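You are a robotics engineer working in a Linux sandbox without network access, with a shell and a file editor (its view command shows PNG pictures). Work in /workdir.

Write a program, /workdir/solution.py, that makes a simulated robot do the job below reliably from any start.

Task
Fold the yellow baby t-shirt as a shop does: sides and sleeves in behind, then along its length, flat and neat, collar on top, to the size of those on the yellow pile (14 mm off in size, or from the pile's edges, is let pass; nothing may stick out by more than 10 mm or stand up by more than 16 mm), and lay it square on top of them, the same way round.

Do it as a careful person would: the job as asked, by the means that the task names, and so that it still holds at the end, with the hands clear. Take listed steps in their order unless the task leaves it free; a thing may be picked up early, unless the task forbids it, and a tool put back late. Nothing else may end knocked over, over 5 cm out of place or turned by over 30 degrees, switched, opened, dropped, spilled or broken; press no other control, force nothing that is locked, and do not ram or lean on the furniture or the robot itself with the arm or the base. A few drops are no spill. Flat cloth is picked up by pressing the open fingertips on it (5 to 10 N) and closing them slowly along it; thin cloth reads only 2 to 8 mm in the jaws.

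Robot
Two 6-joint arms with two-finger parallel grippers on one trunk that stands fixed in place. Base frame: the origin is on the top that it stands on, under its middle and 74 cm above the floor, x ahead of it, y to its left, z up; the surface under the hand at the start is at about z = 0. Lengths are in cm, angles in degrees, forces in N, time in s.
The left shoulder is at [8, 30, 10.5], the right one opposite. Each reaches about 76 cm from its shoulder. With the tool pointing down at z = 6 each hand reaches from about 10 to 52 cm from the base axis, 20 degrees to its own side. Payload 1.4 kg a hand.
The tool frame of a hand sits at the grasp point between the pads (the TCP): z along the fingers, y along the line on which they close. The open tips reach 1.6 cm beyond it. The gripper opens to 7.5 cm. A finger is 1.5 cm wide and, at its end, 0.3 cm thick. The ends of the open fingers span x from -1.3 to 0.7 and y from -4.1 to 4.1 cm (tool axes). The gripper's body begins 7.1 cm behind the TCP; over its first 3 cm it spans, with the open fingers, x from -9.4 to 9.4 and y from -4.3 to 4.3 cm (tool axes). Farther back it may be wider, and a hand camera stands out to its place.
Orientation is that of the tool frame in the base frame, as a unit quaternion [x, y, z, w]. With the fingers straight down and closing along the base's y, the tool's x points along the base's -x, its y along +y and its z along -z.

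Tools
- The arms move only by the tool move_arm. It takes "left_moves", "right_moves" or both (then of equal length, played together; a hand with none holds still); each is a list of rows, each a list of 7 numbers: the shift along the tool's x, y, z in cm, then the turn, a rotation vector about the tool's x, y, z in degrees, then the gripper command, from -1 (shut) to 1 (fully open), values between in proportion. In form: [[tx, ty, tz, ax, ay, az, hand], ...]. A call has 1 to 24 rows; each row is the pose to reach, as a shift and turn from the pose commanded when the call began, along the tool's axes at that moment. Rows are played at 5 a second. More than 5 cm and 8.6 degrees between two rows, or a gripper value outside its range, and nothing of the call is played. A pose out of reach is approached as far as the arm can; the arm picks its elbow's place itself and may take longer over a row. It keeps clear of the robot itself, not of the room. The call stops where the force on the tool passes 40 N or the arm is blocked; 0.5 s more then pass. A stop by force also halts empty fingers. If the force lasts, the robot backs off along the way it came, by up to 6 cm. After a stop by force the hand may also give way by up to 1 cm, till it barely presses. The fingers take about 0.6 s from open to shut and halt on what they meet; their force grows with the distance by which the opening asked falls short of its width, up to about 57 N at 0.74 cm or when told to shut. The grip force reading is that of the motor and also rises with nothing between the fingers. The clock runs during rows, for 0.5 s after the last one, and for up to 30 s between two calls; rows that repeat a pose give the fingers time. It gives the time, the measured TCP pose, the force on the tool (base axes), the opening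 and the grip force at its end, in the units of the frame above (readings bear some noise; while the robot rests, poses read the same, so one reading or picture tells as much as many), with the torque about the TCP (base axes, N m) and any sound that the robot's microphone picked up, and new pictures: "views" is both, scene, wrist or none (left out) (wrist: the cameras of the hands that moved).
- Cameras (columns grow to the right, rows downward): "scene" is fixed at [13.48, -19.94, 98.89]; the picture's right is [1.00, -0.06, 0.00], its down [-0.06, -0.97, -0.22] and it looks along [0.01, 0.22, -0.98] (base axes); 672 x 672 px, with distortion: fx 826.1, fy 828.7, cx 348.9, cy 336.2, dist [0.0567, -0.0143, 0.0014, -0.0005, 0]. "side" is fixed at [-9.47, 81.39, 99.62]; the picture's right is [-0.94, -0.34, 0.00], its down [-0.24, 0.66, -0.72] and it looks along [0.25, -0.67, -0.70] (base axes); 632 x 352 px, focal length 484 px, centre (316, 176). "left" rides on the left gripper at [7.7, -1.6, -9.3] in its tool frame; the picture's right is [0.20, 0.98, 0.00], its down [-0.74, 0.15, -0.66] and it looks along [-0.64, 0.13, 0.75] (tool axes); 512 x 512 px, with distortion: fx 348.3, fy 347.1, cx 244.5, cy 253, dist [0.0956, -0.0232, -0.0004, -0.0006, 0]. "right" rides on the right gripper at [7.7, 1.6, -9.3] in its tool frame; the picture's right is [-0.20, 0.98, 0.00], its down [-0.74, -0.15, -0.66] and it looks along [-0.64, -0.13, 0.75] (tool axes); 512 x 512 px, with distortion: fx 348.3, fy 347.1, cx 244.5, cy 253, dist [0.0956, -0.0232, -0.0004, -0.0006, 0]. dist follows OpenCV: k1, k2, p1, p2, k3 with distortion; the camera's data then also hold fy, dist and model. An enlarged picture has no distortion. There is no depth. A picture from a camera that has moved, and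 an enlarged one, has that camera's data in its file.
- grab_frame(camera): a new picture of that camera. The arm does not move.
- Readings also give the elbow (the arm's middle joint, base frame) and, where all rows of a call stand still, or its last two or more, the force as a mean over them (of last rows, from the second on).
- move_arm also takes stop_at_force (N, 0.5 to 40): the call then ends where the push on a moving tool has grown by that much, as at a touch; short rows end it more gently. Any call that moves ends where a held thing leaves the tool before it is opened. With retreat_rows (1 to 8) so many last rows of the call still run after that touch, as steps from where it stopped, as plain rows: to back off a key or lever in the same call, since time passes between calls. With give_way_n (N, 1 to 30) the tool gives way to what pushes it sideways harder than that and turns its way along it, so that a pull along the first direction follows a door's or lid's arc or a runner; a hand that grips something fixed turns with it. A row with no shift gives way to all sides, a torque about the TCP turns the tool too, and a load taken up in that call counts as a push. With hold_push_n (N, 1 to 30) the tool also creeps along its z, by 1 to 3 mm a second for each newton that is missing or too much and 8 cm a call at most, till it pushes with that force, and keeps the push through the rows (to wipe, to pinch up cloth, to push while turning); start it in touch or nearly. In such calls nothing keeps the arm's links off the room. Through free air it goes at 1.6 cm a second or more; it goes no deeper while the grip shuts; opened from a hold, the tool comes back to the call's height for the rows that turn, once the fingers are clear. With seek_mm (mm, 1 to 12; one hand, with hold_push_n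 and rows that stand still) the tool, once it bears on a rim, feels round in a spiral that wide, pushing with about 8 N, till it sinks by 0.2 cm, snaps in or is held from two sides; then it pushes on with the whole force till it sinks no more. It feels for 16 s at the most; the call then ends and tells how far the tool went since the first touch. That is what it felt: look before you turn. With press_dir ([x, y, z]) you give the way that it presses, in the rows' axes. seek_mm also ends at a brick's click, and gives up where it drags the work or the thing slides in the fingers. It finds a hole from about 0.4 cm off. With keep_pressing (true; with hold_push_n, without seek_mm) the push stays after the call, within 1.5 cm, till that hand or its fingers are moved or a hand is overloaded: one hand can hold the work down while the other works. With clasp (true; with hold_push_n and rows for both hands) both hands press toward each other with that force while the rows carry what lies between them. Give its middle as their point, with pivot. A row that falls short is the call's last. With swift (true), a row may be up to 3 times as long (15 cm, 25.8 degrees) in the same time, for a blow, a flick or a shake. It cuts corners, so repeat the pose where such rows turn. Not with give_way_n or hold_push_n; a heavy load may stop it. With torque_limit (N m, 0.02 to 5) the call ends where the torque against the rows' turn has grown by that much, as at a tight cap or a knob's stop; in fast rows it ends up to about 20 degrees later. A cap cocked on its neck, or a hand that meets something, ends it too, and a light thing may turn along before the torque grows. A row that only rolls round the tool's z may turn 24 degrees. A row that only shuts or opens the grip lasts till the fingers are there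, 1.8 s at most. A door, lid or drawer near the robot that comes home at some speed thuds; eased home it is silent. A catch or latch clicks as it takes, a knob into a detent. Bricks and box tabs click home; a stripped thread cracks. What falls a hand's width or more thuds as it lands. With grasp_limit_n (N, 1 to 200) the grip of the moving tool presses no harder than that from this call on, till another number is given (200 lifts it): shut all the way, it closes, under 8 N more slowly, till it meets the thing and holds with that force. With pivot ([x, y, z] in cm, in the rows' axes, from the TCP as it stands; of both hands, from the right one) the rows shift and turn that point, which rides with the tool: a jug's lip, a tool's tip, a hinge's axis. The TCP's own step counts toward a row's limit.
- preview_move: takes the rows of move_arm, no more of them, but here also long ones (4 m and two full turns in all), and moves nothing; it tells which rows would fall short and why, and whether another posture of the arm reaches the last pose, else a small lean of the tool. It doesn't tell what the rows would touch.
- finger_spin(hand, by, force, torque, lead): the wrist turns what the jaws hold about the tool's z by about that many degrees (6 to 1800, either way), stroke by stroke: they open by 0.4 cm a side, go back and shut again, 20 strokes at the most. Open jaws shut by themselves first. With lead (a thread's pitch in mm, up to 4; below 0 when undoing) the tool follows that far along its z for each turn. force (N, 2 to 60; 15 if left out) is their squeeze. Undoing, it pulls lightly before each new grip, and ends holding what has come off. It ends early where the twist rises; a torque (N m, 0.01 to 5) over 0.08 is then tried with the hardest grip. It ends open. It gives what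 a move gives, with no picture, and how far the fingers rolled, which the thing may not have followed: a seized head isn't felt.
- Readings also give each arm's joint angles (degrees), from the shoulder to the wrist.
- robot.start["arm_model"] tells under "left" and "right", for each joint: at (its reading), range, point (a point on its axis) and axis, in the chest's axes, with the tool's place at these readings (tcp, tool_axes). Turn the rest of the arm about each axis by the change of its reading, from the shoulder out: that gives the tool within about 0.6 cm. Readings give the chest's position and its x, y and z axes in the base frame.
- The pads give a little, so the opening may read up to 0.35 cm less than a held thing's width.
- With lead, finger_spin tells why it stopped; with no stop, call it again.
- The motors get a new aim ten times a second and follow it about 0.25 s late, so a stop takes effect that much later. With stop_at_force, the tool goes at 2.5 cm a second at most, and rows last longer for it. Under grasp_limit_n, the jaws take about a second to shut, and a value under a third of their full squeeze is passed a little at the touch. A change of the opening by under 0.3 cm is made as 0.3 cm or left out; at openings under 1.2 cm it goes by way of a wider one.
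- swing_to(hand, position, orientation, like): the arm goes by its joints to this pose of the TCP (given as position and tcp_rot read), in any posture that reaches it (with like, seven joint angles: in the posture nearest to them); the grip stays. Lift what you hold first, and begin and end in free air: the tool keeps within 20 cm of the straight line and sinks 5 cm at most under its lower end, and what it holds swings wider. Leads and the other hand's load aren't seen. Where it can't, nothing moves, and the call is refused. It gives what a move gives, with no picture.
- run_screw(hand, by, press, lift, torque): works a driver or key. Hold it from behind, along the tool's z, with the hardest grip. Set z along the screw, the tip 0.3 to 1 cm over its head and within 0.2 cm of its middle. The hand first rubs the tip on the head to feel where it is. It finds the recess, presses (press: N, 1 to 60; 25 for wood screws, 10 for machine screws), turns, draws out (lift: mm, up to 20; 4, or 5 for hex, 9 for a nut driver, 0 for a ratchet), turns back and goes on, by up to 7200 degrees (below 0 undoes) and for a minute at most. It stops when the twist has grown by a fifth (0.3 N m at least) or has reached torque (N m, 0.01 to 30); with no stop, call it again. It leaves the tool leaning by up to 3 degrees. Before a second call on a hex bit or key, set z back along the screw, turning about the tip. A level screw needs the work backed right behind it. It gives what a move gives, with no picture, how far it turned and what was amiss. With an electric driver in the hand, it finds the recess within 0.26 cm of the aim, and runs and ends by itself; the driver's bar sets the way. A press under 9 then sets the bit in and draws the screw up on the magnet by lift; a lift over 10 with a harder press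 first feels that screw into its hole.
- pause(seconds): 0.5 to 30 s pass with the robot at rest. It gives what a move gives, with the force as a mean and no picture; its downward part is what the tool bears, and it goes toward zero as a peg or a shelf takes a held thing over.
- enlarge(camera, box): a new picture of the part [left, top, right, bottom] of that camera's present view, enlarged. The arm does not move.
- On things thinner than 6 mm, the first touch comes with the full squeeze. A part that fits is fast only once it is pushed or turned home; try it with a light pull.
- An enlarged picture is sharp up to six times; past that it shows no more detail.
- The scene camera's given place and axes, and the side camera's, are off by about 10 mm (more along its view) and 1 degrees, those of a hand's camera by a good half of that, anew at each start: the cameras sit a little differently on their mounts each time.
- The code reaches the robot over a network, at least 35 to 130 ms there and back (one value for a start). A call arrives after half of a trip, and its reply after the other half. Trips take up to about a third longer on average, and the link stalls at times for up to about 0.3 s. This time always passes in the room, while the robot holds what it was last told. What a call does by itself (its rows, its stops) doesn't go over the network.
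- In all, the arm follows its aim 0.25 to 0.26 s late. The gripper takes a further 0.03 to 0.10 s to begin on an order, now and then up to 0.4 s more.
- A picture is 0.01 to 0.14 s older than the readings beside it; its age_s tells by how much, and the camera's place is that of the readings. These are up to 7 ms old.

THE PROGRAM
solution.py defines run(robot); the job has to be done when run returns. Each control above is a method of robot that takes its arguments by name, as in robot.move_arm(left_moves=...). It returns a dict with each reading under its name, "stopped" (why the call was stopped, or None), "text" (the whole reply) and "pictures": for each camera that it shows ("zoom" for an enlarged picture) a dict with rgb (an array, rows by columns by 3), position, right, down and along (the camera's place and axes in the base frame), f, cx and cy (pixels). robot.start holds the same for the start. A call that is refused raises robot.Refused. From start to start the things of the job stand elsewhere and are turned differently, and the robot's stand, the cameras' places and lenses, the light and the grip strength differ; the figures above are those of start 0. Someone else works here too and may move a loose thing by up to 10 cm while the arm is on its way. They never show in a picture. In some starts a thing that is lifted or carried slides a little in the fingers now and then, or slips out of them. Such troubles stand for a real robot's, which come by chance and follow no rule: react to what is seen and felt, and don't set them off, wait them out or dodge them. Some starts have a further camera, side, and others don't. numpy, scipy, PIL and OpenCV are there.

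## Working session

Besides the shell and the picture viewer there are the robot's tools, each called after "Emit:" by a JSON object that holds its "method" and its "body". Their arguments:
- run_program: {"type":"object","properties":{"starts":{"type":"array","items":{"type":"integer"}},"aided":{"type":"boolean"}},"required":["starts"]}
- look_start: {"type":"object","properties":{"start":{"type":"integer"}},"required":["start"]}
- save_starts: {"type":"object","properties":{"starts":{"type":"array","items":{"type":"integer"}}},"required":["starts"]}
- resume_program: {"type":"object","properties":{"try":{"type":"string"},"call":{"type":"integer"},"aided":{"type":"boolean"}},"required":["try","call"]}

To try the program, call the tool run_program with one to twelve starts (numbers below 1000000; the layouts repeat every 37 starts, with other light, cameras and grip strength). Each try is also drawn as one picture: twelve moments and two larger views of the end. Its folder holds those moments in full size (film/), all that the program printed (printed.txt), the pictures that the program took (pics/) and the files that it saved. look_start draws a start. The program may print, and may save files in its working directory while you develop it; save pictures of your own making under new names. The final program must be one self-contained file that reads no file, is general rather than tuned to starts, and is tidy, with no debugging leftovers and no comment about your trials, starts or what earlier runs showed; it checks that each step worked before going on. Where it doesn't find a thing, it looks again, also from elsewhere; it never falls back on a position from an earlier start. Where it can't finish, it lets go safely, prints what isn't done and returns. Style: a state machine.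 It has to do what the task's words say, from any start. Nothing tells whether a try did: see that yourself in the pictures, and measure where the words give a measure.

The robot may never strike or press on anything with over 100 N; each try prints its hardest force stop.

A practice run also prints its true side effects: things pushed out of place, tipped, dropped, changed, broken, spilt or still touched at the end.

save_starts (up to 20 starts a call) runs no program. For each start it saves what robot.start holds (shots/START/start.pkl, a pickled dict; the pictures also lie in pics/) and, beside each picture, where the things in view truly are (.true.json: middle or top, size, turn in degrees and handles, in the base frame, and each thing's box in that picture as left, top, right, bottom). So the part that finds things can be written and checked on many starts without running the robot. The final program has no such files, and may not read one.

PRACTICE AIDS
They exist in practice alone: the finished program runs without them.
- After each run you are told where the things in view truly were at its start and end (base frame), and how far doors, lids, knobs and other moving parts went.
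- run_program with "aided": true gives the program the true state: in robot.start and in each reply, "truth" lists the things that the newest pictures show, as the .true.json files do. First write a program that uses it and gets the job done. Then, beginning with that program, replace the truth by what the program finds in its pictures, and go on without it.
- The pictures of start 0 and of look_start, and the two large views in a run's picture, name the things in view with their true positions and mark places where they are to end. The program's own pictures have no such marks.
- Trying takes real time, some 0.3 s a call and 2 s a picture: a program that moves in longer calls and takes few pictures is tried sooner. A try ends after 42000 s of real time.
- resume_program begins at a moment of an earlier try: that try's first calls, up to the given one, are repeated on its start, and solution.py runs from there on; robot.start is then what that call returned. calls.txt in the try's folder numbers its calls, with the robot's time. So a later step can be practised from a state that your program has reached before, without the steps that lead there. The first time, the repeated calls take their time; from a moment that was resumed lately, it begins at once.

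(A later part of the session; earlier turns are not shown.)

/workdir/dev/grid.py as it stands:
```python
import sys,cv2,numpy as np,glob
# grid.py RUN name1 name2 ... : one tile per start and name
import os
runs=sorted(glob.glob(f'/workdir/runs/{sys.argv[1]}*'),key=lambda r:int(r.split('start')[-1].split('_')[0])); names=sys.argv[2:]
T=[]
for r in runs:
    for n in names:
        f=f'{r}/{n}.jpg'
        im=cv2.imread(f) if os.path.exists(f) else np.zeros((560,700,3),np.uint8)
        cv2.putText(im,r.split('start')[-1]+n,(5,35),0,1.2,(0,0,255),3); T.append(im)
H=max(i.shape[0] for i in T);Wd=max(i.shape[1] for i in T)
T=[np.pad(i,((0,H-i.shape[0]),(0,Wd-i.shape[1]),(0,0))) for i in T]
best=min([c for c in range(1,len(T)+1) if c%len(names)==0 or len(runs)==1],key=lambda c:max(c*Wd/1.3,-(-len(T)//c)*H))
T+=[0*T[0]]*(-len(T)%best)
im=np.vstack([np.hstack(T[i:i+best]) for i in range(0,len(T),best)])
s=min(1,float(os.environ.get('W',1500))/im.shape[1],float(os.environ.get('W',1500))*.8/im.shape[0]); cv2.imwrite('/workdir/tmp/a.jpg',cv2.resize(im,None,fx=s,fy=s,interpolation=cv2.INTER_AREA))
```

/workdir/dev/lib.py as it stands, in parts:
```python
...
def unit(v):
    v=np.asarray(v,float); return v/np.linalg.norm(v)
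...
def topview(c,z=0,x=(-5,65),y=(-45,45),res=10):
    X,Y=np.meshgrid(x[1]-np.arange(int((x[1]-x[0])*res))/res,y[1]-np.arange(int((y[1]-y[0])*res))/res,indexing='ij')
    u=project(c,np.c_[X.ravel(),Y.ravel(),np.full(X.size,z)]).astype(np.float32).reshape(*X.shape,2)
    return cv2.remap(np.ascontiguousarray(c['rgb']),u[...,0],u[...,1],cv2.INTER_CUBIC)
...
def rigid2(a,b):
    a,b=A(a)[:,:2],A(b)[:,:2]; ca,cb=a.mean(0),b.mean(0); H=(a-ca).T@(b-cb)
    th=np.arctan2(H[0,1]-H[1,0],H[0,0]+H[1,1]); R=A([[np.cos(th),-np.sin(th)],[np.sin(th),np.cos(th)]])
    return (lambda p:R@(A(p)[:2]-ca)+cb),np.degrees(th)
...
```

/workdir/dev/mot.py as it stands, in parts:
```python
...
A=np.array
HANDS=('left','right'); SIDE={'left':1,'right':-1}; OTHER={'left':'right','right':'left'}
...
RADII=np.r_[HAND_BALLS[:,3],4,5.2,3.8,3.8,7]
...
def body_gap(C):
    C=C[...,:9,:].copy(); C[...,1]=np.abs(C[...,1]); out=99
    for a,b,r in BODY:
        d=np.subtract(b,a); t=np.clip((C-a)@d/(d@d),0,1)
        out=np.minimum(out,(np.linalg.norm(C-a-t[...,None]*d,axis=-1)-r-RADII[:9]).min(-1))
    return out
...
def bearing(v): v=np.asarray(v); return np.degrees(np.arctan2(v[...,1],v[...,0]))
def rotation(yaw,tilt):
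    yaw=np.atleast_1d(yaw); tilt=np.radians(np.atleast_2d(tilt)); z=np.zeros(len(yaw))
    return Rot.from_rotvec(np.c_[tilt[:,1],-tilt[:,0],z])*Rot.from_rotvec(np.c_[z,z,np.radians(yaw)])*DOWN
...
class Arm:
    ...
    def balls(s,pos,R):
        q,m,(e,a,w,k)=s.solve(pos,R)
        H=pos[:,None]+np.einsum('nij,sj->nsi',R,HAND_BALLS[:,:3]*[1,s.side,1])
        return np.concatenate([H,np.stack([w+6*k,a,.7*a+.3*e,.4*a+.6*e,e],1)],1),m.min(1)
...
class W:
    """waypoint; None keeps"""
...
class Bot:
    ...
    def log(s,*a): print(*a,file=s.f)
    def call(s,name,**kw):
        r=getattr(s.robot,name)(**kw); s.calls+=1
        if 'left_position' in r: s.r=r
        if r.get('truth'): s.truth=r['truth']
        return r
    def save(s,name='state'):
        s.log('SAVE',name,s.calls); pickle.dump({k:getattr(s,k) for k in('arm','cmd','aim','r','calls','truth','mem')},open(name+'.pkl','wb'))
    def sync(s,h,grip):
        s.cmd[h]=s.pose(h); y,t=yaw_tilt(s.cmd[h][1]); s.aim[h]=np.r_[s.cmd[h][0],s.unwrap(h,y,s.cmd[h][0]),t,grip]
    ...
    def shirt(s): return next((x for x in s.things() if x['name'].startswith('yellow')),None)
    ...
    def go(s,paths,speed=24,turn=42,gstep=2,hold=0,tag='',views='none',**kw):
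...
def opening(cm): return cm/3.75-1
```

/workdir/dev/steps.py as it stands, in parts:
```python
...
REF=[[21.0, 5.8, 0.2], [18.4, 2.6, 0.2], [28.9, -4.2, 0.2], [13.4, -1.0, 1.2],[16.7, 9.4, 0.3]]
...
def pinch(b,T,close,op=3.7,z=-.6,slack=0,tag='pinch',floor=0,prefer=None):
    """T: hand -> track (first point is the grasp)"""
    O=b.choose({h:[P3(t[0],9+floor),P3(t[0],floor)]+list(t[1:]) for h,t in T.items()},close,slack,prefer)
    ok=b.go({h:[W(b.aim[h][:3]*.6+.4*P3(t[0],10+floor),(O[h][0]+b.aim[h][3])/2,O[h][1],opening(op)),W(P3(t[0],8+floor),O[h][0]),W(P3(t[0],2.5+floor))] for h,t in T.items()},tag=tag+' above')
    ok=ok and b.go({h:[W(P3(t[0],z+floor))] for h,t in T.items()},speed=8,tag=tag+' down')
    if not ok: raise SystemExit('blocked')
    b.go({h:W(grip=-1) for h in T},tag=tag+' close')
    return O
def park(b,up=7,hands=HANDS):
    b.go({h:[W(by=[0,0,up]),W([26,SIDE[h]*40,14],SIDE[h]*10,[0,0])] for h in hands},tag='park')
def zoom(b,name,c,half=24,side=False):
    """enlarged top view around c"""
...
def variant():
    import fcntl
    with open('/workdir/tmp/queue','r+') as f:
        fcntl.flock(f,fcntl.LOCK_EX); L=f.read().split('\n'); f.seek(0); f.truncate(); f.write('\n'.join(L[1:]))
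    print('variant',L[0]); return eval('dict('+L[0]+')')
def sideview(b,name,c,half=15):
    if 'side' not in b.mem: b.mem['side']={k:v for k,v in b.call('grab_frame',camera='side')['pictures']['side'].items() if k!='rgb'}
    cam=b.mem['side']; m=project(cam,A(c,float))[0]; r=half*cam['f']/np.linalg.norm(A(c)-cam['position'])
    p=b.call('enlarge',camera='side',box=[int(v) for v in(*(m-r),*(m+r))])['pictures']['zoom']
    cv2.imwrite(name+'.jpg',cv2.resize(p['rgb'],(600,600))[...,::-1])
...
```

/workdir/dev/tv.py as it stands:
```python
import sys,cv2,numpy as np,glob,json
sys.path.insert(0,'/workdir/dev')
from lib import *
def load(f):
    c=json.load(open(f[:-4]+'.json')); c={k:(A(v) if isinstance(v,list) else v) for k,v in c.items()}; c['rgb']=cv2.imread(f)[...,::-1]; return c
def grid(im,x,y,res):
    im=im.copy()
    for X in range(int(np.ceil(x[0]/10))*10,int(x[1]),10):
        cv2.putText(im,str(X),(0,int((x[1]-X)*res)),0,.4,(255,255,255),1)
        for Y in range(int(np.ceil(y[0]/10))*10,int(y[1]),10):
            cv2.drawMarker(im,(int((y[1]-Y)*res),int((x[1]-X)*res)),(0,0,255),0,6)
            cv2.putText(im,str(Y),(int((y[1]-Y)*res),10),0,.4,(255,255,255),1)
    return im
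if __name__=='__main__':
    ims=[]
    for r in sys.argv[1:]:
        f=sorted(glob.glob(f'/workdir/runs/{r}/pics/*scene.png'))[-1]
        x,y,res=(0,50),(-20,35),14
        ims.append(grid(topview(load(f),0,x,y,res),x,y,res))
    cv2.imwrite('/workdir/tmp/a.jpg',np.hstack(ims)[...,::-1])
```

View /workdir/tmp/a.jpg

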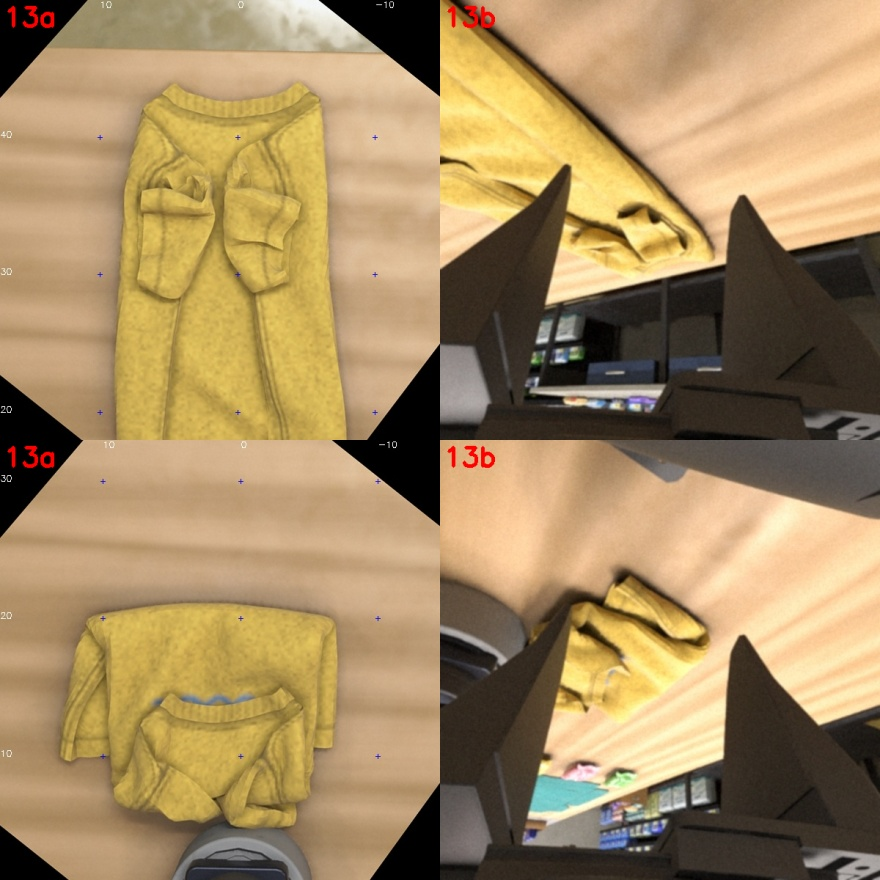

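```bash
cd /workdir && grep -h -E "SAVE|truth a" runs/006_start{0,23,14,21,2}/log.txt | cut -c1-250; cat >> dev/steps.py <<'E'
def page(b,over=25,slack=.96,op=3.7,zr=1.0,inset=(1.8,1.5)):
    d=b.mem['d']; sh=b.shirt(); C=A(sh['own_corners'])[:,:2]
    hem=sorted(C[:2],key=lambda p:-p[1]); lat=unit(hem[0]-hem[1]); up=A([lat[1],-lat[0]])*d
    G={h:hem[i]+up*inset[0]-SIDE[h]*lat*inset[1] for i,h in enumerate(HANDS)}
    R=(C[2:].mean(0)-(G['left']+G['right'])/2)@up+1.5
    arc=lambda h,a,k=1:P3(G[h]+up*(R-k*R*np.cos(np.radians(a))),zr+k*R*np.sin(np.radians(a)))
    t={h:[P3(G[h],0)]+[arc(h,a,slack) for a in(20,45,70,90,90+over,90,70,45,20)]+[P3(G[h]-up*1.5,zr)] for h in HANDS}
    pinch(b,t,{h:bearing(lat) for h in HANDS},op=op,tag='hem')
    b.go({h:[W(p) for p in t[h][1:6]] for h in t},tag='up'); sideview(b,'m',P3(C[2:].mean(0),8),25)
    b.go({h:[W(p) for p in t[h][6:]] for h in t},tag='down')
    b.go({h:W(grip=opening(3)) for h in t},tag='open'); park(b)
    return (G['left']+G['right'])/2+up*15
E
cat > solution.py <<'E'
import sys; sys.path.insert(0,'/workdir/dev')
from steps import *
def run(robot):
    n=os.getcwd().split('start')[-1].split('_')[0]
    v=variant(); b=Bot(robot,f'/workdir/runs/006_start{n}/s1.pkl')
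    c=page(b,**v); zoom(b,'a',c); b.save('s2')
E
printf 'over=20\nover=20\n' > tmp/queue
```

```text
   truth a {'centre': [30.6, 10.4, 0.7], 'top_z': 2.9, 'own_corners': [[45.7, 21.4, 0.6], [41.6, -3.6, 1.1], [23.8, -7.4, 0.8], [24.9, 24.9, 0.1]], 'neck': [34.2, 10.6, 0.6], 'lies_open': 0.63}
SAVE s1 8
SAVE s2 15
   truth a {'centre': [27.3, -5.5, 0.8], 'top_z': 2.8, 'own_corners': [[14.7, -17.1, 0.2], [16.8, 7.9, 0.5], [36.1, 11.4, 0.3], [31.5, -20.7, 0.8]], 'neck': [22.8, -4.2, 1.2], 'lies_open': 0.58}
SAVE s1 8
SAVE s2 15
   truth a {'centre': [27.1, -2.2, 0.7], 'top_z': 2.6, 'own_corners': [[13.0, -12.1, 0.4], [15.8, 11.1, 0.7], [33.6, 15.3, 1.1], [32.8, -15.3, 0.1]], 'neck': [22.3, -1.7, 0.6], 'lies_open': 0.62}
SAVE s1 8
SAVE s2 15
   truth a {'centre': [26.8, -2.6, 0.8], 'top_z': 3.3, 'own_corners': [[13.8, -15.9, 0.2], [14.7, 8.2, 0.2], [32.2, 15.2, 0.4], [32.5, -17.6, 0.1]], 'neck': [22.4, -2.5, 0.6], 'lies_open': 0.61}
SAVE s1 8
SAVE s2 15
   truth a {'centre': [30.8, 3.8, 0.8], 'top_z': 2.8, 'own_corners': [[45.1, 15.3, 0.4], [41.1, -7.5, 0.2], [24.5, -13.7, 0.5], [24.7, 19.9, 0.1]], 'neck': [35.0, 3.8, 0.6], 'lies_open': 0.61}
SAVE s1 8
SAVE s2 16
```

Emit:
{"method": "resume_program", "body": {"try": "006_start0", "call": 8, "aided": true}}

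```text
start 0: the program ran to its end; ended at 42 s after 11 calls; force stops 0; side effects: none; picture: runs/013_start0/film.png
truly, at the start (base frame, cm): yellow baby t-shirt middle [20.5, 1.5, 1.7], its own corners (two of the hem, then the upper outer ends) [[21.0, 5.8, 0.2], [18.4, 2.6, 0.2], [28.9, -4.2, 0.2], [13.4, -1.0, 1.2]], the middle of its top edge [16.7, 9.4, 0.3], 35% lying open; folded baby t-shirt middle [22.5, -26.2, 5.0], turned -89.0 degrees; folded baby t-shirt middle [22.9, -26.9, 3.0], turned -88.0 degrees; folded baby t-shirt middle [23.2, -26.4, 1.0], turned -91.0 degrees; aloe sample pack middle [5.5, 54.5, 1.2], turned -86.0 degrees
truly, at the end (base frame, cm): yellow baby t-shirt middle [29.0, 18.2, 1.0], its own corners (two of the hem, then the upper outer ends) [[47.6, 20.6, 1.0], [32.4, 23.2, 0.2], [31.7, 1.9, 0.7], [24.4, 35.3, 1.0]], the middle of its top edge [20.2, 15.7, 0.5], 51% lying open; folded baby t-shirt middle [22.5, -26.2, 5.0], turned -89.0 degrees; folded baby t-shirt middle [22.9, -26.9, 3.0], turned -88.0 degrees; folded baby t-shirt middle [23.2, -26.4, 1.0], turned -91.0 degrees; rose sample pack middle [15.0, 54.5, 1.2], turned -95.0 degrees
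variant over=20
```

Emit:
{"method": "resume_program", "body": {"try": "006_start23", "call": 8, "aided": true}}

```text
start 23: the program ran to its end; ended at 36 s after 11 calls; force stops 0; side effects: none; picture: runs/014_start23/film.png
truly, at the start (base frame, cm): yellow baby t-shirt middle [20.3, 1.3, 1.7], its own corners (two of the hem, then the upper outer ends) [[18.5, -2.6, 0.2], [22.0, -0.4, 0.2], [14.2, 9.4, 0.2], [27.9, 1.4, 1.2]], the middle of its top edge [21.4, -7.4, 0.3], 34% lying open; folded baby t-shirt middle [24.9, 32.3, 5.0], turned 100.0 degrees; folded baby t-shirt middle [24.5, 32.4, 3.0], turned 101.0 degrees; folded baby t-shirt middle [24.1, 31.7, 1.0], turned 99.0 degrees
truly, at the end (base frame, cm): yellow baby t-shirt middle [28.5, -6.3, 0.7], its own corners (two of the hem, then the upper outer ends) [[12.0, -15.3, 0.2], [15.7, 8.1, 0.2], [39.6, 10.5, 0.1], [34.9, -24.7, 0.8]], the middle of its top edge [38.5, -6.6, 0.2], 80% lying open; folded baby t-shirt middle [24.9, 32.3, 5.0], turned 100.0 degrees; folded baby t-shirt middle [24.5, 32.4, 3.0], turned 101.0 degrees; folded baby t-shirt middle [24.1, 31.7, 1.0], turned 99.0 degrees; rose sample pack middle [25.0, -54.5, 1.2], turned 85.0 degrees; aloe sample pack middle [34.5, -54.5, 1.2], turned 94.0 degrees; camomile sample pack middle [15.5, -54.5, 1.2], turned 92.0 degrees; teal sample box inner wall middle [25.0, -68.2, 0.2], turned to -0.0 degrees (shut 90.0, open 0.0); teal sample box wall top middle [25.0, -70.9, 0.2], turned to -0.0 degrees (shut 90.0, open 0.0); teal sample box front wall middle [25.0, -73.7, 0.2], turned to -0.0 degrees (shut 90.0, open 0.0); teal sample box left front ear middle [37.6, -73.6, 0.2], turned to -0.0 degrees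 (shut 90.0, open 0.0)
truly, parts that move: teal sample box inner wall turns from 90 (shut) to 0 (open) degrees: -0 at the start, -0 to -0 on the way, -0 at the end; teal sample box wall top turns from 90 (shut) to 0 (open) degrees: -0 at the start, -0 to -0 on the way, -0 at the end; teal sample box front wall turns from 90 (shut) to 0 (open) degrees: -0 at the start, -0 to -0 on the way, -0 at the end; teal sample box left front ear turns from 90 (shut) to 0 (open) degrees: -0 at the start, -0 to -0 on the way, -0 at the end
variant over=20
```

```bash
cd /workdir && cat runs/01[34]_start*/log.txt | cut -c1-250; W=1100 python3 dev/grid.py '01[34]' m a
```

```text
choose -9.0 [ 0. -0.] -9.0 [ 0. -0.] gaps 7.7 8.4 9.7 cost 0.1
hem above #9 t=25.5 w=3 | l [43.7 20.3  2.8] d=[-0.   0.1  0.3] o=3.7 | r [40.4 -1.7  3. ] d=[0.3 0.1 0.5] o=3.75 
hem down #10 t=26.4 w=11 | l [43.7 20.3  0.2] d=[-0.   0.1  0.8] o=3.7 | r [40.5 -1.7  0.6] d=[0.5 0.1 1.2] o=3.75 
hem close #11 t=32.0 w=82 | l [43.6 20.2  0.2] d=[-0.1 -0.   0.8] o=0.28 | r [40.3 -1.7  0.4] d=[0.3 0.1 1. ] o=0.0 
up #12 t=34.6 w=117 | l [19.3 24.3 18.1] d=[0.1 0.1 0.2] o=0.28 | r [15.7  2.4 17.8] d=[ 0.1  0.2 -0. ] o=0.0 
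down #15 t=37.2 w=160 | l [45.  19.6  1.2] d=[-0.2 -0.3  0.2] o=0.28 | r [41.6 -2.1  1. ] d=[ 0.  0. -0.] o=0.0 
open #16 t=38.6 w=200 | l [45.  19.6  1.3] d=[-0.2 -0.3  0.3] o=2.98 | r [41.6 -1.9  1.1] d=[0.1 0.2 0.1] o=3.0 
park #17 t=41.4 w=211 | l [26.1 40.  13.9] d=[ 0.1  0.  -0.1] o=2.98 | r [ 25.8 -40.2  13.7] d=[-0.2 -0.2 -0.3] o=3.0 
   truth a {'centre': [29.0, 18.2, 1.0], 'top_z': 4.0, 'own_corners': [[47.6, 20.6, 1.0], [32.4, 23.2, 0.2], [31.7, 1.9, 0.7], [24.4, 35.3, 1.0]], 'neck': [20.2, 15.7, 0.5], 'lies_open': 0.51, 'corners': [[17.1, 19.5, 1.0], [32.2, 0.6, 0.4], [47.6, 2
SAVE s2 19
choose -5.0 [ 0. -0.] -5.0 [ 0. -0.] gaps 5.6 3.3 4.7 cost 0.3
hem above #9 t=23.5 w=7 | l [18.5  6.1  2.7] d=[ 0.1 -0.2  0.2] o=3.76 | r [ 16.6 -15.6   2.6] d=[0.  0.2 0.1] o=3.7 
hem down #10 t=24.6 w=19 | l [18.4  6.1  0.5] d=[-0.  -0.1  1.1] o=3.74 | r [ 16.6 -15.5   0.3] d=[-0.   0.2  0.9] o=3.72 
hem close #11 t=25.6 w=42 | l [18.4  5.6  0.5] d=[-0.  -0.7  1.1] o=0.25 | r [ 16.7 -15.1   0.2] d=[0.1 0.6 0.8] o=0.29 
up #12 t=28.7 w=115 | l [41.9  3.8 17.1] d=[-0.  -0.4  0.2] o=0.25 | r [ 39.8 -17.4  17.1] d=[-0.2  0.3  0.1] o=0.29 
down #15 t=31.8 w=188 | l [17.1  5.7  1. ] d=[ 0.1 -0.7  0. ] o=0.25 | r [ 15.3 -14.9   1.2] d=[0.1 0.7 0.2] o=0.29 
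open #16 t=32.8 w=204 | l [17.1  5.9  1. ] d=[ 0.1 -0.4  0. ] o=2.94 | r [ 15.2 -15.1   1.1] d=[0.1 0.6 0.1] o=2.98 
park #17 t=35.5 w=214 | l [26.  40.  13.9] d=[-0.  -0.  -0.1] o=2.94 | r [ 25.9 -40.   13.9] d=[-0.1 -0.  -0.1] o=2.98 
   truth a {'centre': [28.5, -6.3, 0.7], 'top_z': 3.9, 'own_corners': [[12.0, -15.3, 0.2], [15.7, 8.1, 0.2], [39.6, 10.5, 0.1], [34.9, -24.7, 0.8]], 'neck': [38.5, -6.6, 0.2], 'lies_open': 0.8, 'corners': [[39.4, 11.6, 0.9], [15.4, 8.6, 0.9], [11.5, 
SAVE s2 19
```

View /workdir/tmp/a.jpg

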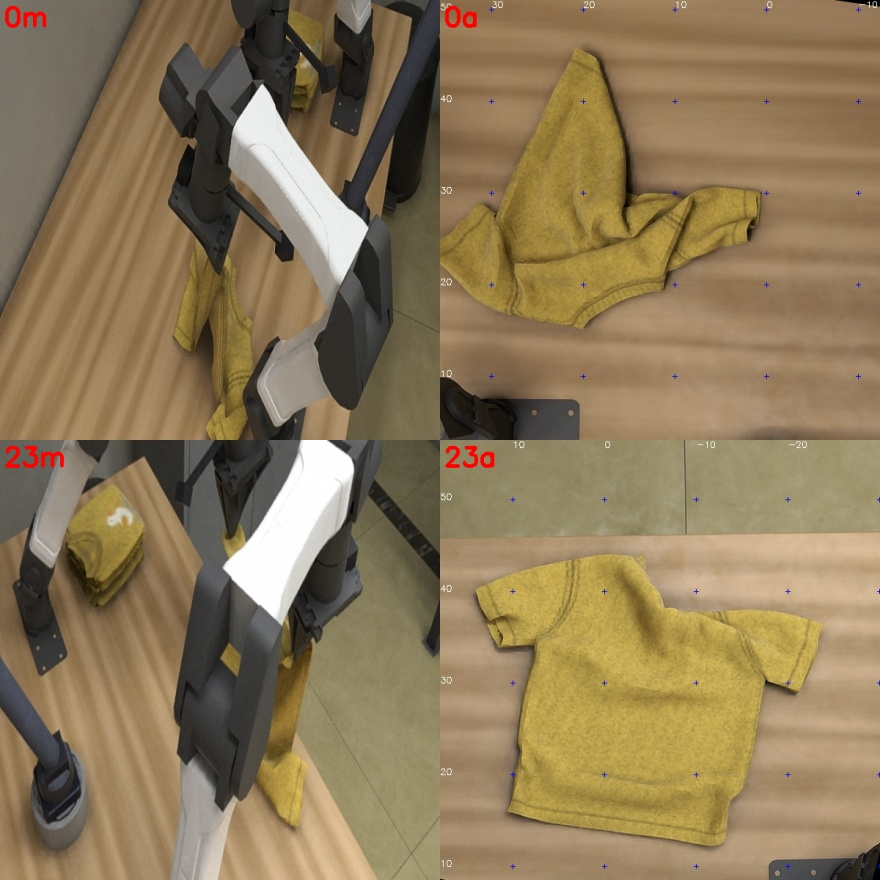

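```bash
cd /workdir && sed -n 9,13p runs/013_start0/calls.txt | cut -c1-600; cat > solution.py <<'E'
import sys; sys.path.insert(0,'/workdir/dev')
from steps import *
def run(robot):
    b=Bot(robot,f'/workdir/runs/006_start0/s1.pkl'); b.r=robot.start
    for h in HANDS: b.sync(h,opening(3.7)); b.cmd[h][0][2]=-.6; b.aim[h][2]=-.6
    ims=[]
    def pic():
        ims.append(np.vstack([cv2.resize(b.call('enlarge',camera=h,box=[130,130,380,380])['pictures']['zoom']['rgb'],(330,330)) for h in HANDS]))
    pic()
    for o in(2.6,1.4,0):
        b.go({h:W(grip=opening(o)) for h in HANDS},tag='c'); b.log(b.r['text']); pic()
    b.go({h:W(by=[0,0,5]) for h in HANDS},tag='c'); pic()
    cv2.imwrite('/workdir/tmp/a.jpg',np.hstack(ims)[...,::-1])
E
```

```text
9 25.5 s move_arm
10 26.4 s move_arm
11 32.0 s move_arm
12 34.6 s move_arm
13 34.6 s grab_frame
```

Emit:
{"method": "resume_program", "body": {"try": "013_start0", "call": 10}}

```text
start 0: the program ran to its end; ended at 40 s after 14 calls; force stops 0; side effects: baby tee is still touched; picture: runs/015_start0/film.png
truly, at the start (base frame, cm): yellow baby t-shirt middle [20.5, 1.5, 1.7], its own corners (two of the hem, then the upper outer ends) [[21.0, 5.8, 0.2], [18.4, 2.6, 0.2], [28.9, -4.2, 0.2], [13.4, -1.0, 1.2]], the middle of its top edge [16.7, 9.4, 0.3], 35% lying open; folded baby t-shirt middle [22.5, -26.2, 5.0], turned -89.0 degrees; folded baby t-shirt middle [22.9, -26.9, 3.0], turned -88.0 degrees; folded baby t-shirt middle [23.2, -26.4, 1.0], turned -91.0 degrees; aloe sample pack middle [5.5, 54.5, 1.2], turned -86.0 degrees
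truly, at the end (base frame, cm): yellow baby t-shirt middle [31.5, 10.5, 1.4], its own corners (two of the hem, then the upper outer ends) [[45.5, 19.6, 4.6], [41.5, -1.2, 1.8], [25.3, -7.6, 0.8], [25.4, 24.9, 0.1]], the middle of its top edge [35.4, 10.6, 0.6], 55% lying open; folded baby t-shirt middle [22.5, -26.2, 5.0], turned -89.0 degrees; folded baby t-shirt middle [23.2, -26.4, 1.0], turned -91.0 degrees; folded baby t-shirt middle [22.9, -26.9, 3.0], turned -88.0 degrees; camomile sample pack middle [24.5, 54.5, 1.2], turned -88.0 degrees
truly, parts that move: teal sample box inner wall turns from 90 (shut) to 0 (open) degrees: -0 at the start, -0 to -0 on the way, -0 at the end; teal sample box right front ear turns from 90 (shut) to 0 (open) degrees: -0 at the start, -0 to -0 on the way, -0 at the end
```

```bash
cd /workdir && grep -v -E "joint|chest|elbow|rot|moment|position" runs/015_start0/log.txt | cut -c1-250
```

```text
c #11 t=27.7 w=22 | l [43.7 20.2  0.1] d=[-0.  -0.1  0.7] o=2.6 | r [40.4 -1.7  0.5] d=[-0.1  0.   1.1] o=2.45 
time_s: 27.7
left_force: [1.1, -0.1, 3.6]
left_mean force: [1.56, -0.27, 4.24]
left_opening: 2.6
left_gripper_force: 0.2
right_force: [3.2, 0.9, 4.0]
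right_mean force: [4.66, 2.64, 4.89]
right_opening: 2.45
right_gripper_force: 0.2
c #14 t=33.4 w=116 | l [43.6 20.1  0.2] d=[-0.1 -0.2  0.8] o=1.32 | r [40.6 -1.1  0.4] d=[0.1 0.7 1. ] o=1.45 
time_s: 33.4
left_force: [1.8, -0.5, 4.0]
left_mean force: [1.4, -0.27, 3.83]
left_opening: 1.32
left_gripper_force: 0.2
right_force: [1.5, 1.6, 3.4]
right_mean force: [1.75, 1.18, 4.02]
right_opening: 1.45
right_gripper_force: 0.1
c #17 t=39.1 w=181 | l [43.6 20.   0.2] d=[-0.1 -0.4  0.8] o=0.35 | r [40.7 -0.9  0.4] d=[0.1 0.8 1. ] o=0.3 
time_s: 39.1
left_force: [0.1, -0.2, 3.6]
left_mean force: [0.07, -0.61, 3.76]
left_opening: 0.35
left_gripper_force: 6.1
right_force: [1.0, 1.0, 1.8]
right_mean force: [0.56, 0.9, 2.95]
right_opening: 0.3
right_gripper_force: 57.5
c #20 t=40.1 w=193 | l [43.6 19.9  3.8] d=[-0.1 -0.4 -0.6] o=0.35 | r [40.2 -1.1  4.5] d=[-0.3  0.6  0.1] o=0.3 
```

View /workdir/tmp/a.jpg

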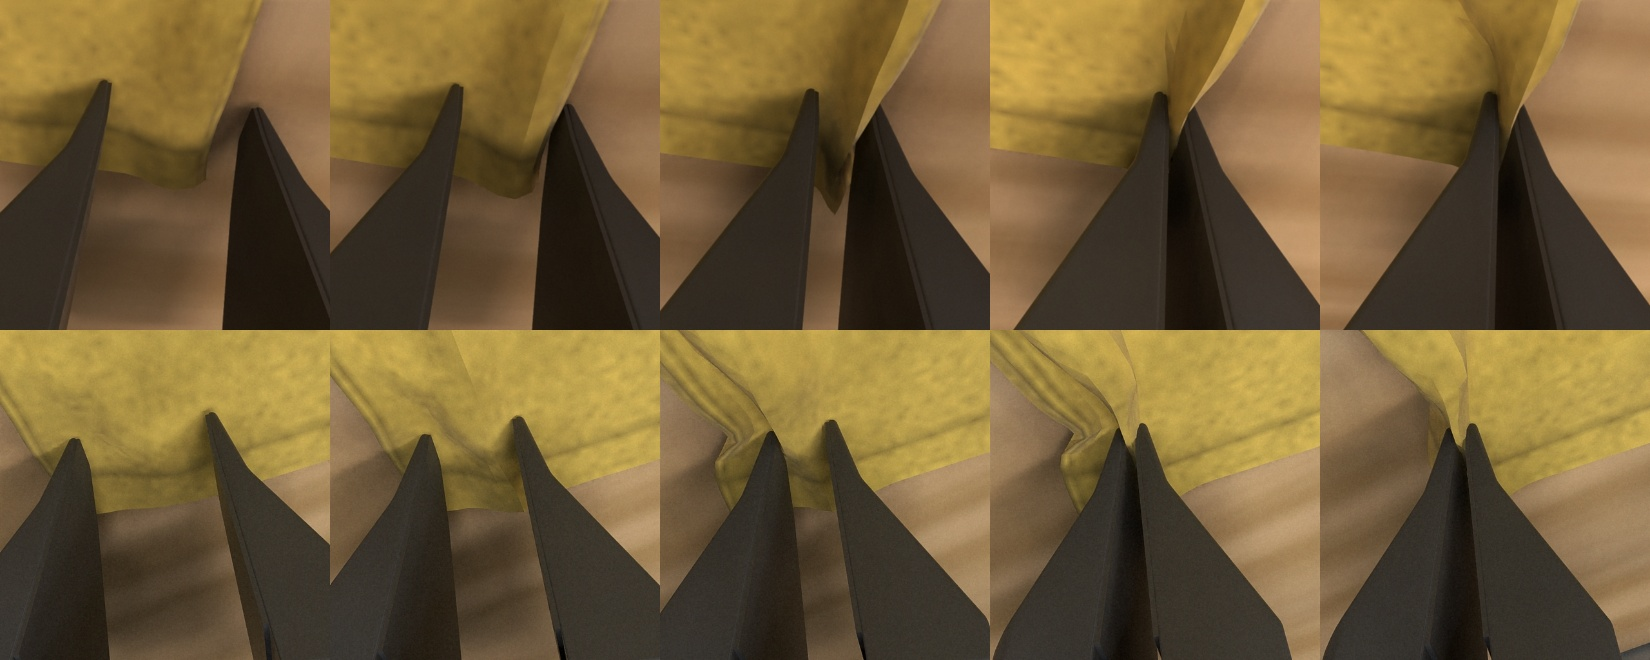

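```bash
cd /workdir && cut -c1-170 runs/006_start23/log.txt | head -12; cut -c1-170 runs/006_start0/log.txt | head -9; cat > tmp/lay.py <<'E'
import json,glob,sys,numpy as np,pickle
sys.path.insert(0,'/workdir/dev')
from steps import *
out={}
for s in range(37):
    P={}; other={}
    for f in glob.glob(f'/workdir/shots/{s}/pics/*.true.json'):
        t=json.load(open(f)); t=t['things'] if isinstance(t,dict) else t
        for x in t:
            if x['name'].startswith('folded'):
                if x['centre'][2]>4: P['pile']=x['centre'][:2]; P['yaw']=x['yaw']
            elif x['name'].startswith('yellow baby'):
                T,th=rigid2(REF,x['own_corners']+[x['neck']]); P['c0']=T([32,-3.6]).round(); P['c1']=T([11.6,-.7]).round(); P['th']=round(th)
            else: other[x['name']]=x['centre']
    P['packs']=[v[:2] for k,v in other.items() if 'pack' in k][:3]
    out[s]=P; print(s,*[f'{k}={np.round(v).astype(int).tolist()}' for k,v in P.items()])
pickle.dump(out,open('/workdir/tmp/lay.pkl','wb'))
E
python3 tmp/lay.py | tr -d ' ' | sed 's/\([a-z][a-z0-9]*=\)/ \1/g'
```

```text
pinch above #1 t=2.9 w=7 | l [11.   9.8  4.2] d=[-0.1 -0.   0.2] o=3.7 | r [29.4  0.8  4.3] d=[-0.1  0.3  0.3] o=3.7 
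pinch down #2 t=3.9 w=26 | l [11.   9.8  2.2] d=[-0.1 -0.   1.2] o=3.7 | r [29.4  0.8  2.5] d=[-0.1  0.2  1.5] o=3.7 
pinch close #3 t=9.6 w=209 | l [11.   9.6  2.2] d=[-0.1 -0.3  1.2] o=0.38 | r [29.2  0.7  2.4] d=[-0.3  0.2  1.5] o=0.61 
lay #5 t=15.9 w=422 | l [32.1 16.6  3.3] d=[ 0.1 -0.7  0.1] o=0.36 | r [ 32.3 -18.    3.3] d=[0.3 0.7 0.1] o=0.61 
open #6 t=16.9 w=458 | l [32.1 16.7  3.3] d=[ 0.1 -0.6  0.1] o=3.76 | r [ 32.2 -18.2   3.4] d=[0.2 0.5 0.2] o=3.7 
park #7 t=20.4 w=492 | l [26.1 42.1 15.8] d=[ 0.1  0.1 -0.2] o=3.76 | r [ 26.  -42.1  15.9] d=[ 0.  -0.1 -0.1] o=3.7 
   truth a {'centre': [27.3, -5.5, 0.8], 'top_z': 2.8, 'own_corners': [[14.7, -17.1, 0.2], [16.8, 7.9, 0.5], [36.1, 11.4, 0.3], [31.5, -20.7, 0.8]], 'neck': [22.8, -4.2, 
SAVE s1 8
pinch above #9 t=23.1 w=497 | l [29.   9.6  4.2] d=[-0.   0.   0.2] o=3.76 | r [ 26.7 -18.7   4.3] d=[0.1 0.1 0.3] o=3.7 
pinch down #10 t=24.3 w=514 | l [29.   9.5  1.9] d=[ 0.  -0.   0.9] o=3.74 | r [ 26.8 -18.5   1.8] d=[0.2 0.3 0.8] o=3.7 
pinch close #11 t=25.3 w=551 | l [29.7  8.9  1.9] d=[ 0.7 -0.6  0.9] o=0.0 | r [ 27.2 -18.3   1.9] d=[0.6 0.4 0.9] o=0.23 
lay #12 t=27.9 w=630 | l [41.  13.2  3.4] d=[ 0.  -0.1  0.2] o=0.0 | r [ 41.1 -14.5   3.6] d=[0.1 0.2 0.4] o=0.23 
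pinch above #1 t=4.7 w=20 | l [11.7 -0.7  4.3] d=[0.1 0.  0.3] o=3.6 | r [32.  -3.4  4.2] d=[0.  0.2 0.2] o=3.6 
pinch down #2 t=5.7 w=42 | l [11.7 -0.9  2.1] d=[ 0.1 -0.2  1.1] o=3.6 | r [32.  -3.3  2.2] d=[-0.   0.3  1.2] o=3.6 
pinch close #3 t=11.2 w=234 | l [12.1 -1.2  2.2] d=[ 0.5 -0.5  1.2] o=0.42 | r [32.1 -3.4  2.2] d=[0.1 0.2 1.2] o=0.38 
lay #5 t=18.1 w=481 | l [25.4 24.1  3. ] d=[ 0.4 -0.7 -0.2] o=0.4 | r [ 25.5 -10.2   3.1] d=[ 0.5  1.  -0.1] o=0.25 
open #6 t=19.0 w=511 | l [25.  24.5  3. ] d=[ 0.  -0.3 -0.2] o=3.7 | r [ 25.1 -10.8   3.1] d=[ 0.1  0.4 -0.1] o=3.75 
park #7 t=22.4 w=531 | l [26. 42. 16.] d=[-0. -0. -0.] o=3.7 | r [ 25.7 -42.1  15.8] d=[-0.3 -0.1 -0.2] o=3.75 
   truth a {'centre': [30.6, 10.4, 0.7], 'top_z': 2.9, 'own_corners': [[45.7, 21.4, 0.6], [41.6, -3.6, 1.1], [23.8, -7.4, 0.8], [24.9, 24.9, 0.1]], 'neck': [34.2, 10.6, 0
SAVE s1 8
pinch above #9 t=25.3 w=536 | l [43.8 20.8  4.4] d=[-0.2  0.1  0.4] o=3.7 | r [40.4 -2.3  4.4] d=[0.2 0.  0.4] o=3.75 
0 c0=[32,-4] c1=[12,-1] th=0 pile=[22,-26] yaw=-89 packs=[[6,54]]
1 c0=[16,34] c1=[31,20] th=144 pile=[24,52] yaw=106 packs=[[34,-34],[25,-34],[16,-34]]
2 c0=[23,-8] c1=[9,8] th=-41 pile=[23,-32] yaw=-67 packs=[[24,54],[6,54]]
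3 c0=[14,19] c1=[33,11] th=163 pile=[34,40] yaw=125 packs=[[40,-40],[30,-40]]
4 c0=[30,-8] c1=[10,-2] th=-10 pile=[24,-22] yaw=-120 packs=[[24,54],[6,54]]
5 c0=[15,20] c1=[33,9] th=157 pile=[29,42] yaw=64 packs=[[34,-44],[16,-44]]
6 c0=[19,29] c1=[32,12] th=136 pile=[19,54] yaw=95 packs=[[40,-34],[30,-34],[20,-34]]
7 c0=[16,27] c1=[36,20] th=168 pile=[19,50] yaw=103 packs=[[34,-34],[25,-34],[16,-34]]
8 c0=[22,31] c1=[39,20] th=156 pile=[23,52] yaw=89 packs=[[40,-34],[30,-34],[20,-34]]
9 c0=[20,35] c1=[35,20] th=144 pile=[16,50] yaw=90 packs=[[40,-34],[30,-34],[20,-34]]
10 c0=[10,11] c1=[30,6] th=174 pile=[29,27] yaw=58 packs=[[34,-50],[25,-50],[16,-50]]
11 c0=[15,18] c1=[33,9] th=162 pile=[31,40] yaw=87 packs=[[40,-40],[30,-40],[20,-40]]
12 c0=[23,-7] c1=[7,7] th=-33 pile=[25,-27] yaw=-74 packs=[[24,54],[15,54],[6,54]]
13 c0=[19,20] c1=[36,8] th=153 pile=[28,50] yaw=76 packs=[[34,-40],[25,-40],[16,-40]]
14 c0=[25,18] c1=[37,1] th=134 pile=[34,40] yaw=84 packs=[[40,-44],[30,-44],[20,-44]]
15 c0=[32,23] c1=[43,6] th=132 pile=[24,41] yaw=71 packs=[[40,-40],[30,-40],[20,-40]]
16 c0=[32,-1] c1=[11,2] th=-1 pile=[24,-22] yaw=-61 packs=[[24,54],[15,54],[6,54]]
17 c0=[26,-10] c1=[8,1] th=-23 pile=[31,-23] yaw=-54 packs=[[24,54]]
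18 c0=[18,14] c1=[37,6] th=164 pile=[26,36] yaw=113 packs=[[40,-50],[30,-50]]
19 c0=[20,14] c1=[35,0] th=145 pile=[32,39] yaw=112 packs=[[40,-44],[30,-44]]
20 c0=[31,8] c1=[11,12] th=-3 pile=[24,-18] yaw=-109 packs=[]
21 c0=[13,15] c1=[27,0] th=141 pile=[25,31] yaw=73 packs=[[25,-54],[16,-54]]
22 c0=[13,3] c1=[33,-1] th=177 pile=[30,32] yaw=65 packs=[[25,-54],[16,-54]]
23 c0=[11,10] c1=[29,1] th=161 pile=[25,32] yaw=100 packs=[]
24 c0=[17,29] c1=[32,16] th=148 pile=[27,45] yaw=113 packs=[[34,-40],[25,-40]]
25 c0=[26,27] c1=[42,14] th=149 pile=[23,45] yaw=59 packs=[[40,-40],[30,-40],[20,-40]]
26 c0=[27,-12] c1=[8,-3] th=-18 pile=[27,-27] yaw=-111 packs=[]
27 c0=[22,-9] c1=[10,8] th=-45 pile=[31,-24] yaw=-124 packs=[]
28 c0=[7,11] c1=[26,2] th=161 pile=[25,26] yaw=75 packs=[]
29 c0=[29,-13] c1=[11,-2] th=-24 pile=[30,-31] yaw=-52 packs=[[24,54],[15,54],[6,54]]
30 c0=[16,18] c1=[35,9] th=163 pile=[27,32] yaw=107 packs=[[40,-50]]
31 c0=[31,-3] c1=[12,5] th=-13 pile=[30,-24] yaw=-99 packs=[[24,54],[15,54]]
32 c0=[23,-7] c1=[9,8] th=-41 pile=[26,-34] yaw=-62 packs=[[24,54],[15,54],[6,54]]
33 c0=[26,-12] c1=[11,2] th=-35 pile=[31,-31] yaw=-118 packs=[]
34 c0=[28,-14] c1=[12,-2] th=-27 pile=[25,-28] yaw=-69 packs=[[15,54],[6,54]]
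35 c0=[17,34] c1=[32,19] th=143 pile=[21,52] yaw=83 packs=[[34,-34],[25,-34],[16,-34]]
36 c0=[14,11] c1=[26,-6] th=134 pile=[26,30] yaw=98 packs=[[30,-50],[20,-50],[10,-50]]
```

```bash
cd /workdir && cat > tmp/reach.py <<'E'
import sys,pickle; sys.path.insert(0,'/workdir/dev')
from steps import *
st=pickle.load(open('/workdir/shots/0/start.pkl','rb'))
arm=Arm(st['arm_model']['left'],A(st['chest position'])); print(arm.range,arm.links,arm.wrist,arm.shoulder)
rs=[8,10,12,14,16,18,20,24,28,32,38,44,50,56,62,68]
print('z\\r',*[f'{r:>7}' for r in rs])
for z in(0,3,7,11,15,18,21,24,27,30,34,38):
    row=[]
    for r in rs:
        L=np.arange(-60,100,2.); P=np.tile([6+r,30,z],(len(L),1)).astype(float)
        C,m=arm.balls(P,rotation(0*L,np.c_[L,0*L]).as_matrix()); ok=(m>3)&(body_gap(C)>0)&((C[...,2]-RADII).min(1)>-.5)
        row.append(f'{int(L[ok].min())}:{int(L[ok].max())}' if ok.any() else '-')
    print(f'{z:3}',*[f'{x:>7}' for x in row])
E
python3 tmp/reach.py
```

```text
[[-148.  173.]
 [ -88.  118.]
 [   2.  175.]
 [ -88.   88.]
 [   2.  178.]
 [-118.  118.]] [np.float64(26.405342351708434), np.float64(25.221279321308206), np.float64(7.392985660862445)] [ -4.400169     0.         -18.23015899] [ 2.0001 10.49  ]
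z\r       8      10      12      14      16      18      20      24      28      32      38      44      50      56      62      68
  0 -42:-32 -42:-26 -42:-18 -42:-12  -42:-4   -42:6  -42:16  -34:46  -28:50  -22:50  -12:50   -4:50    8:50   22:50   34:50   48:50
  3 -56:-24 -56:-18 -50:-12  -46:-6   -42:0   -38:8  -36:18  -30:52  -24:58  -18:62  -10:62    0:62   10:62   24:62   36:62   50:62
  7  -36:-2  -34:-2   -32:0   -30:4  -28:10  -26:14  -24:22  -20:60  -16:64  -12:70   -4:76    4:76   14:76   26:76   40:76   52:76
 11    4:10   -6:22  -10:18  -12:20  -12:22  -12:26  -12:32  -10:70   -6:72   -4:78    2:92   10:94   20:94   30:94   42:94   56:94
 15       -   18:24   12:32    6:36    4:36    2:38    2:44    0:80    2:80    4:84   10:98   16:98   24:98   36:98   46:98   60:98
 18       -       -   22:32   18:38   14:44   12:50   10:54    8:86    8:88   10:90   14:98   20:98   28:98   40:98   50:98   62:98
 21       -       -   32:32   28:38   24:44   20:52   18:60   16:86   16:94   16:96   20:98   24:98   34:98   44:98   54:98   66:98
 24       -       -       -   36:38   32:44   28:52   26:60   24:86   22:98   22:98   26:98   30:98   38:98   48:98   58:98   70:98
 27       -       -       -       -   38:44   36:52   34:60   30:86   28:98   28:98   30:98   34:98   42:98   52:98   62:98   74:98
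 30       -       -       -       -   44:44   42:52   40:60   36:86   34:98   34:98   36:98   40:98   48:98   56:98   66:98   78:98
 34       -       -       -       -       -   50:52   48:60   44:86   42:98   42:98   44:98   48:98   56:98   64:98   72:98   84:98
 38       -       -       -       -       -       -   56:60   52:86   50:98   50:98   52:98   56:98   62:98   70:98   80:98   92:98
```

```bash
cd /workdir && cat > tmp/v.py <<'E'
import sys,pickle; sys.path.insert(0,'/workdir/dev')
from steps import *
from tv import grid
st=pickle.load(open('/workdir/shots/0/start.pkl','rb'))
p=st['pictures']['scene']; print({k:v for k,v in p.items() if k!='rgb'})
x,y,res=(5,38),(-14,19),20
im=grid(topview(p,1,x,y,res),x,y,res)
for q in REF+[[32,-3.6],[11.6,-.7]]: cv2.circle(im,(int((y[1]-q[1])*res),int((x[1]-q[0])*res)),4,(255,0,0),-1)
cv2.imwrite('tmp/a.jpg',im[...,::-1])
E
python3 tmp/v.py
```

```text
{'position': array([ 13.48, -19.94,  98.89]), 'right': array([ 0.9981, -0.0616,  0.    ]), 'down': array([-0.06  , -0.9733, -0.2216]), 'along': array([ 0.0136,  0.2212, -0.9751]), 'f': 826.1, 'cx': 348.9, 'cy': 336.2, 'fy': 828.7, 'dist': array([ 0.0567, -0.0143,  0.0014, -0.0005,  0.    ]), 'model': 'radial', 'age_s': 0.037}
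```

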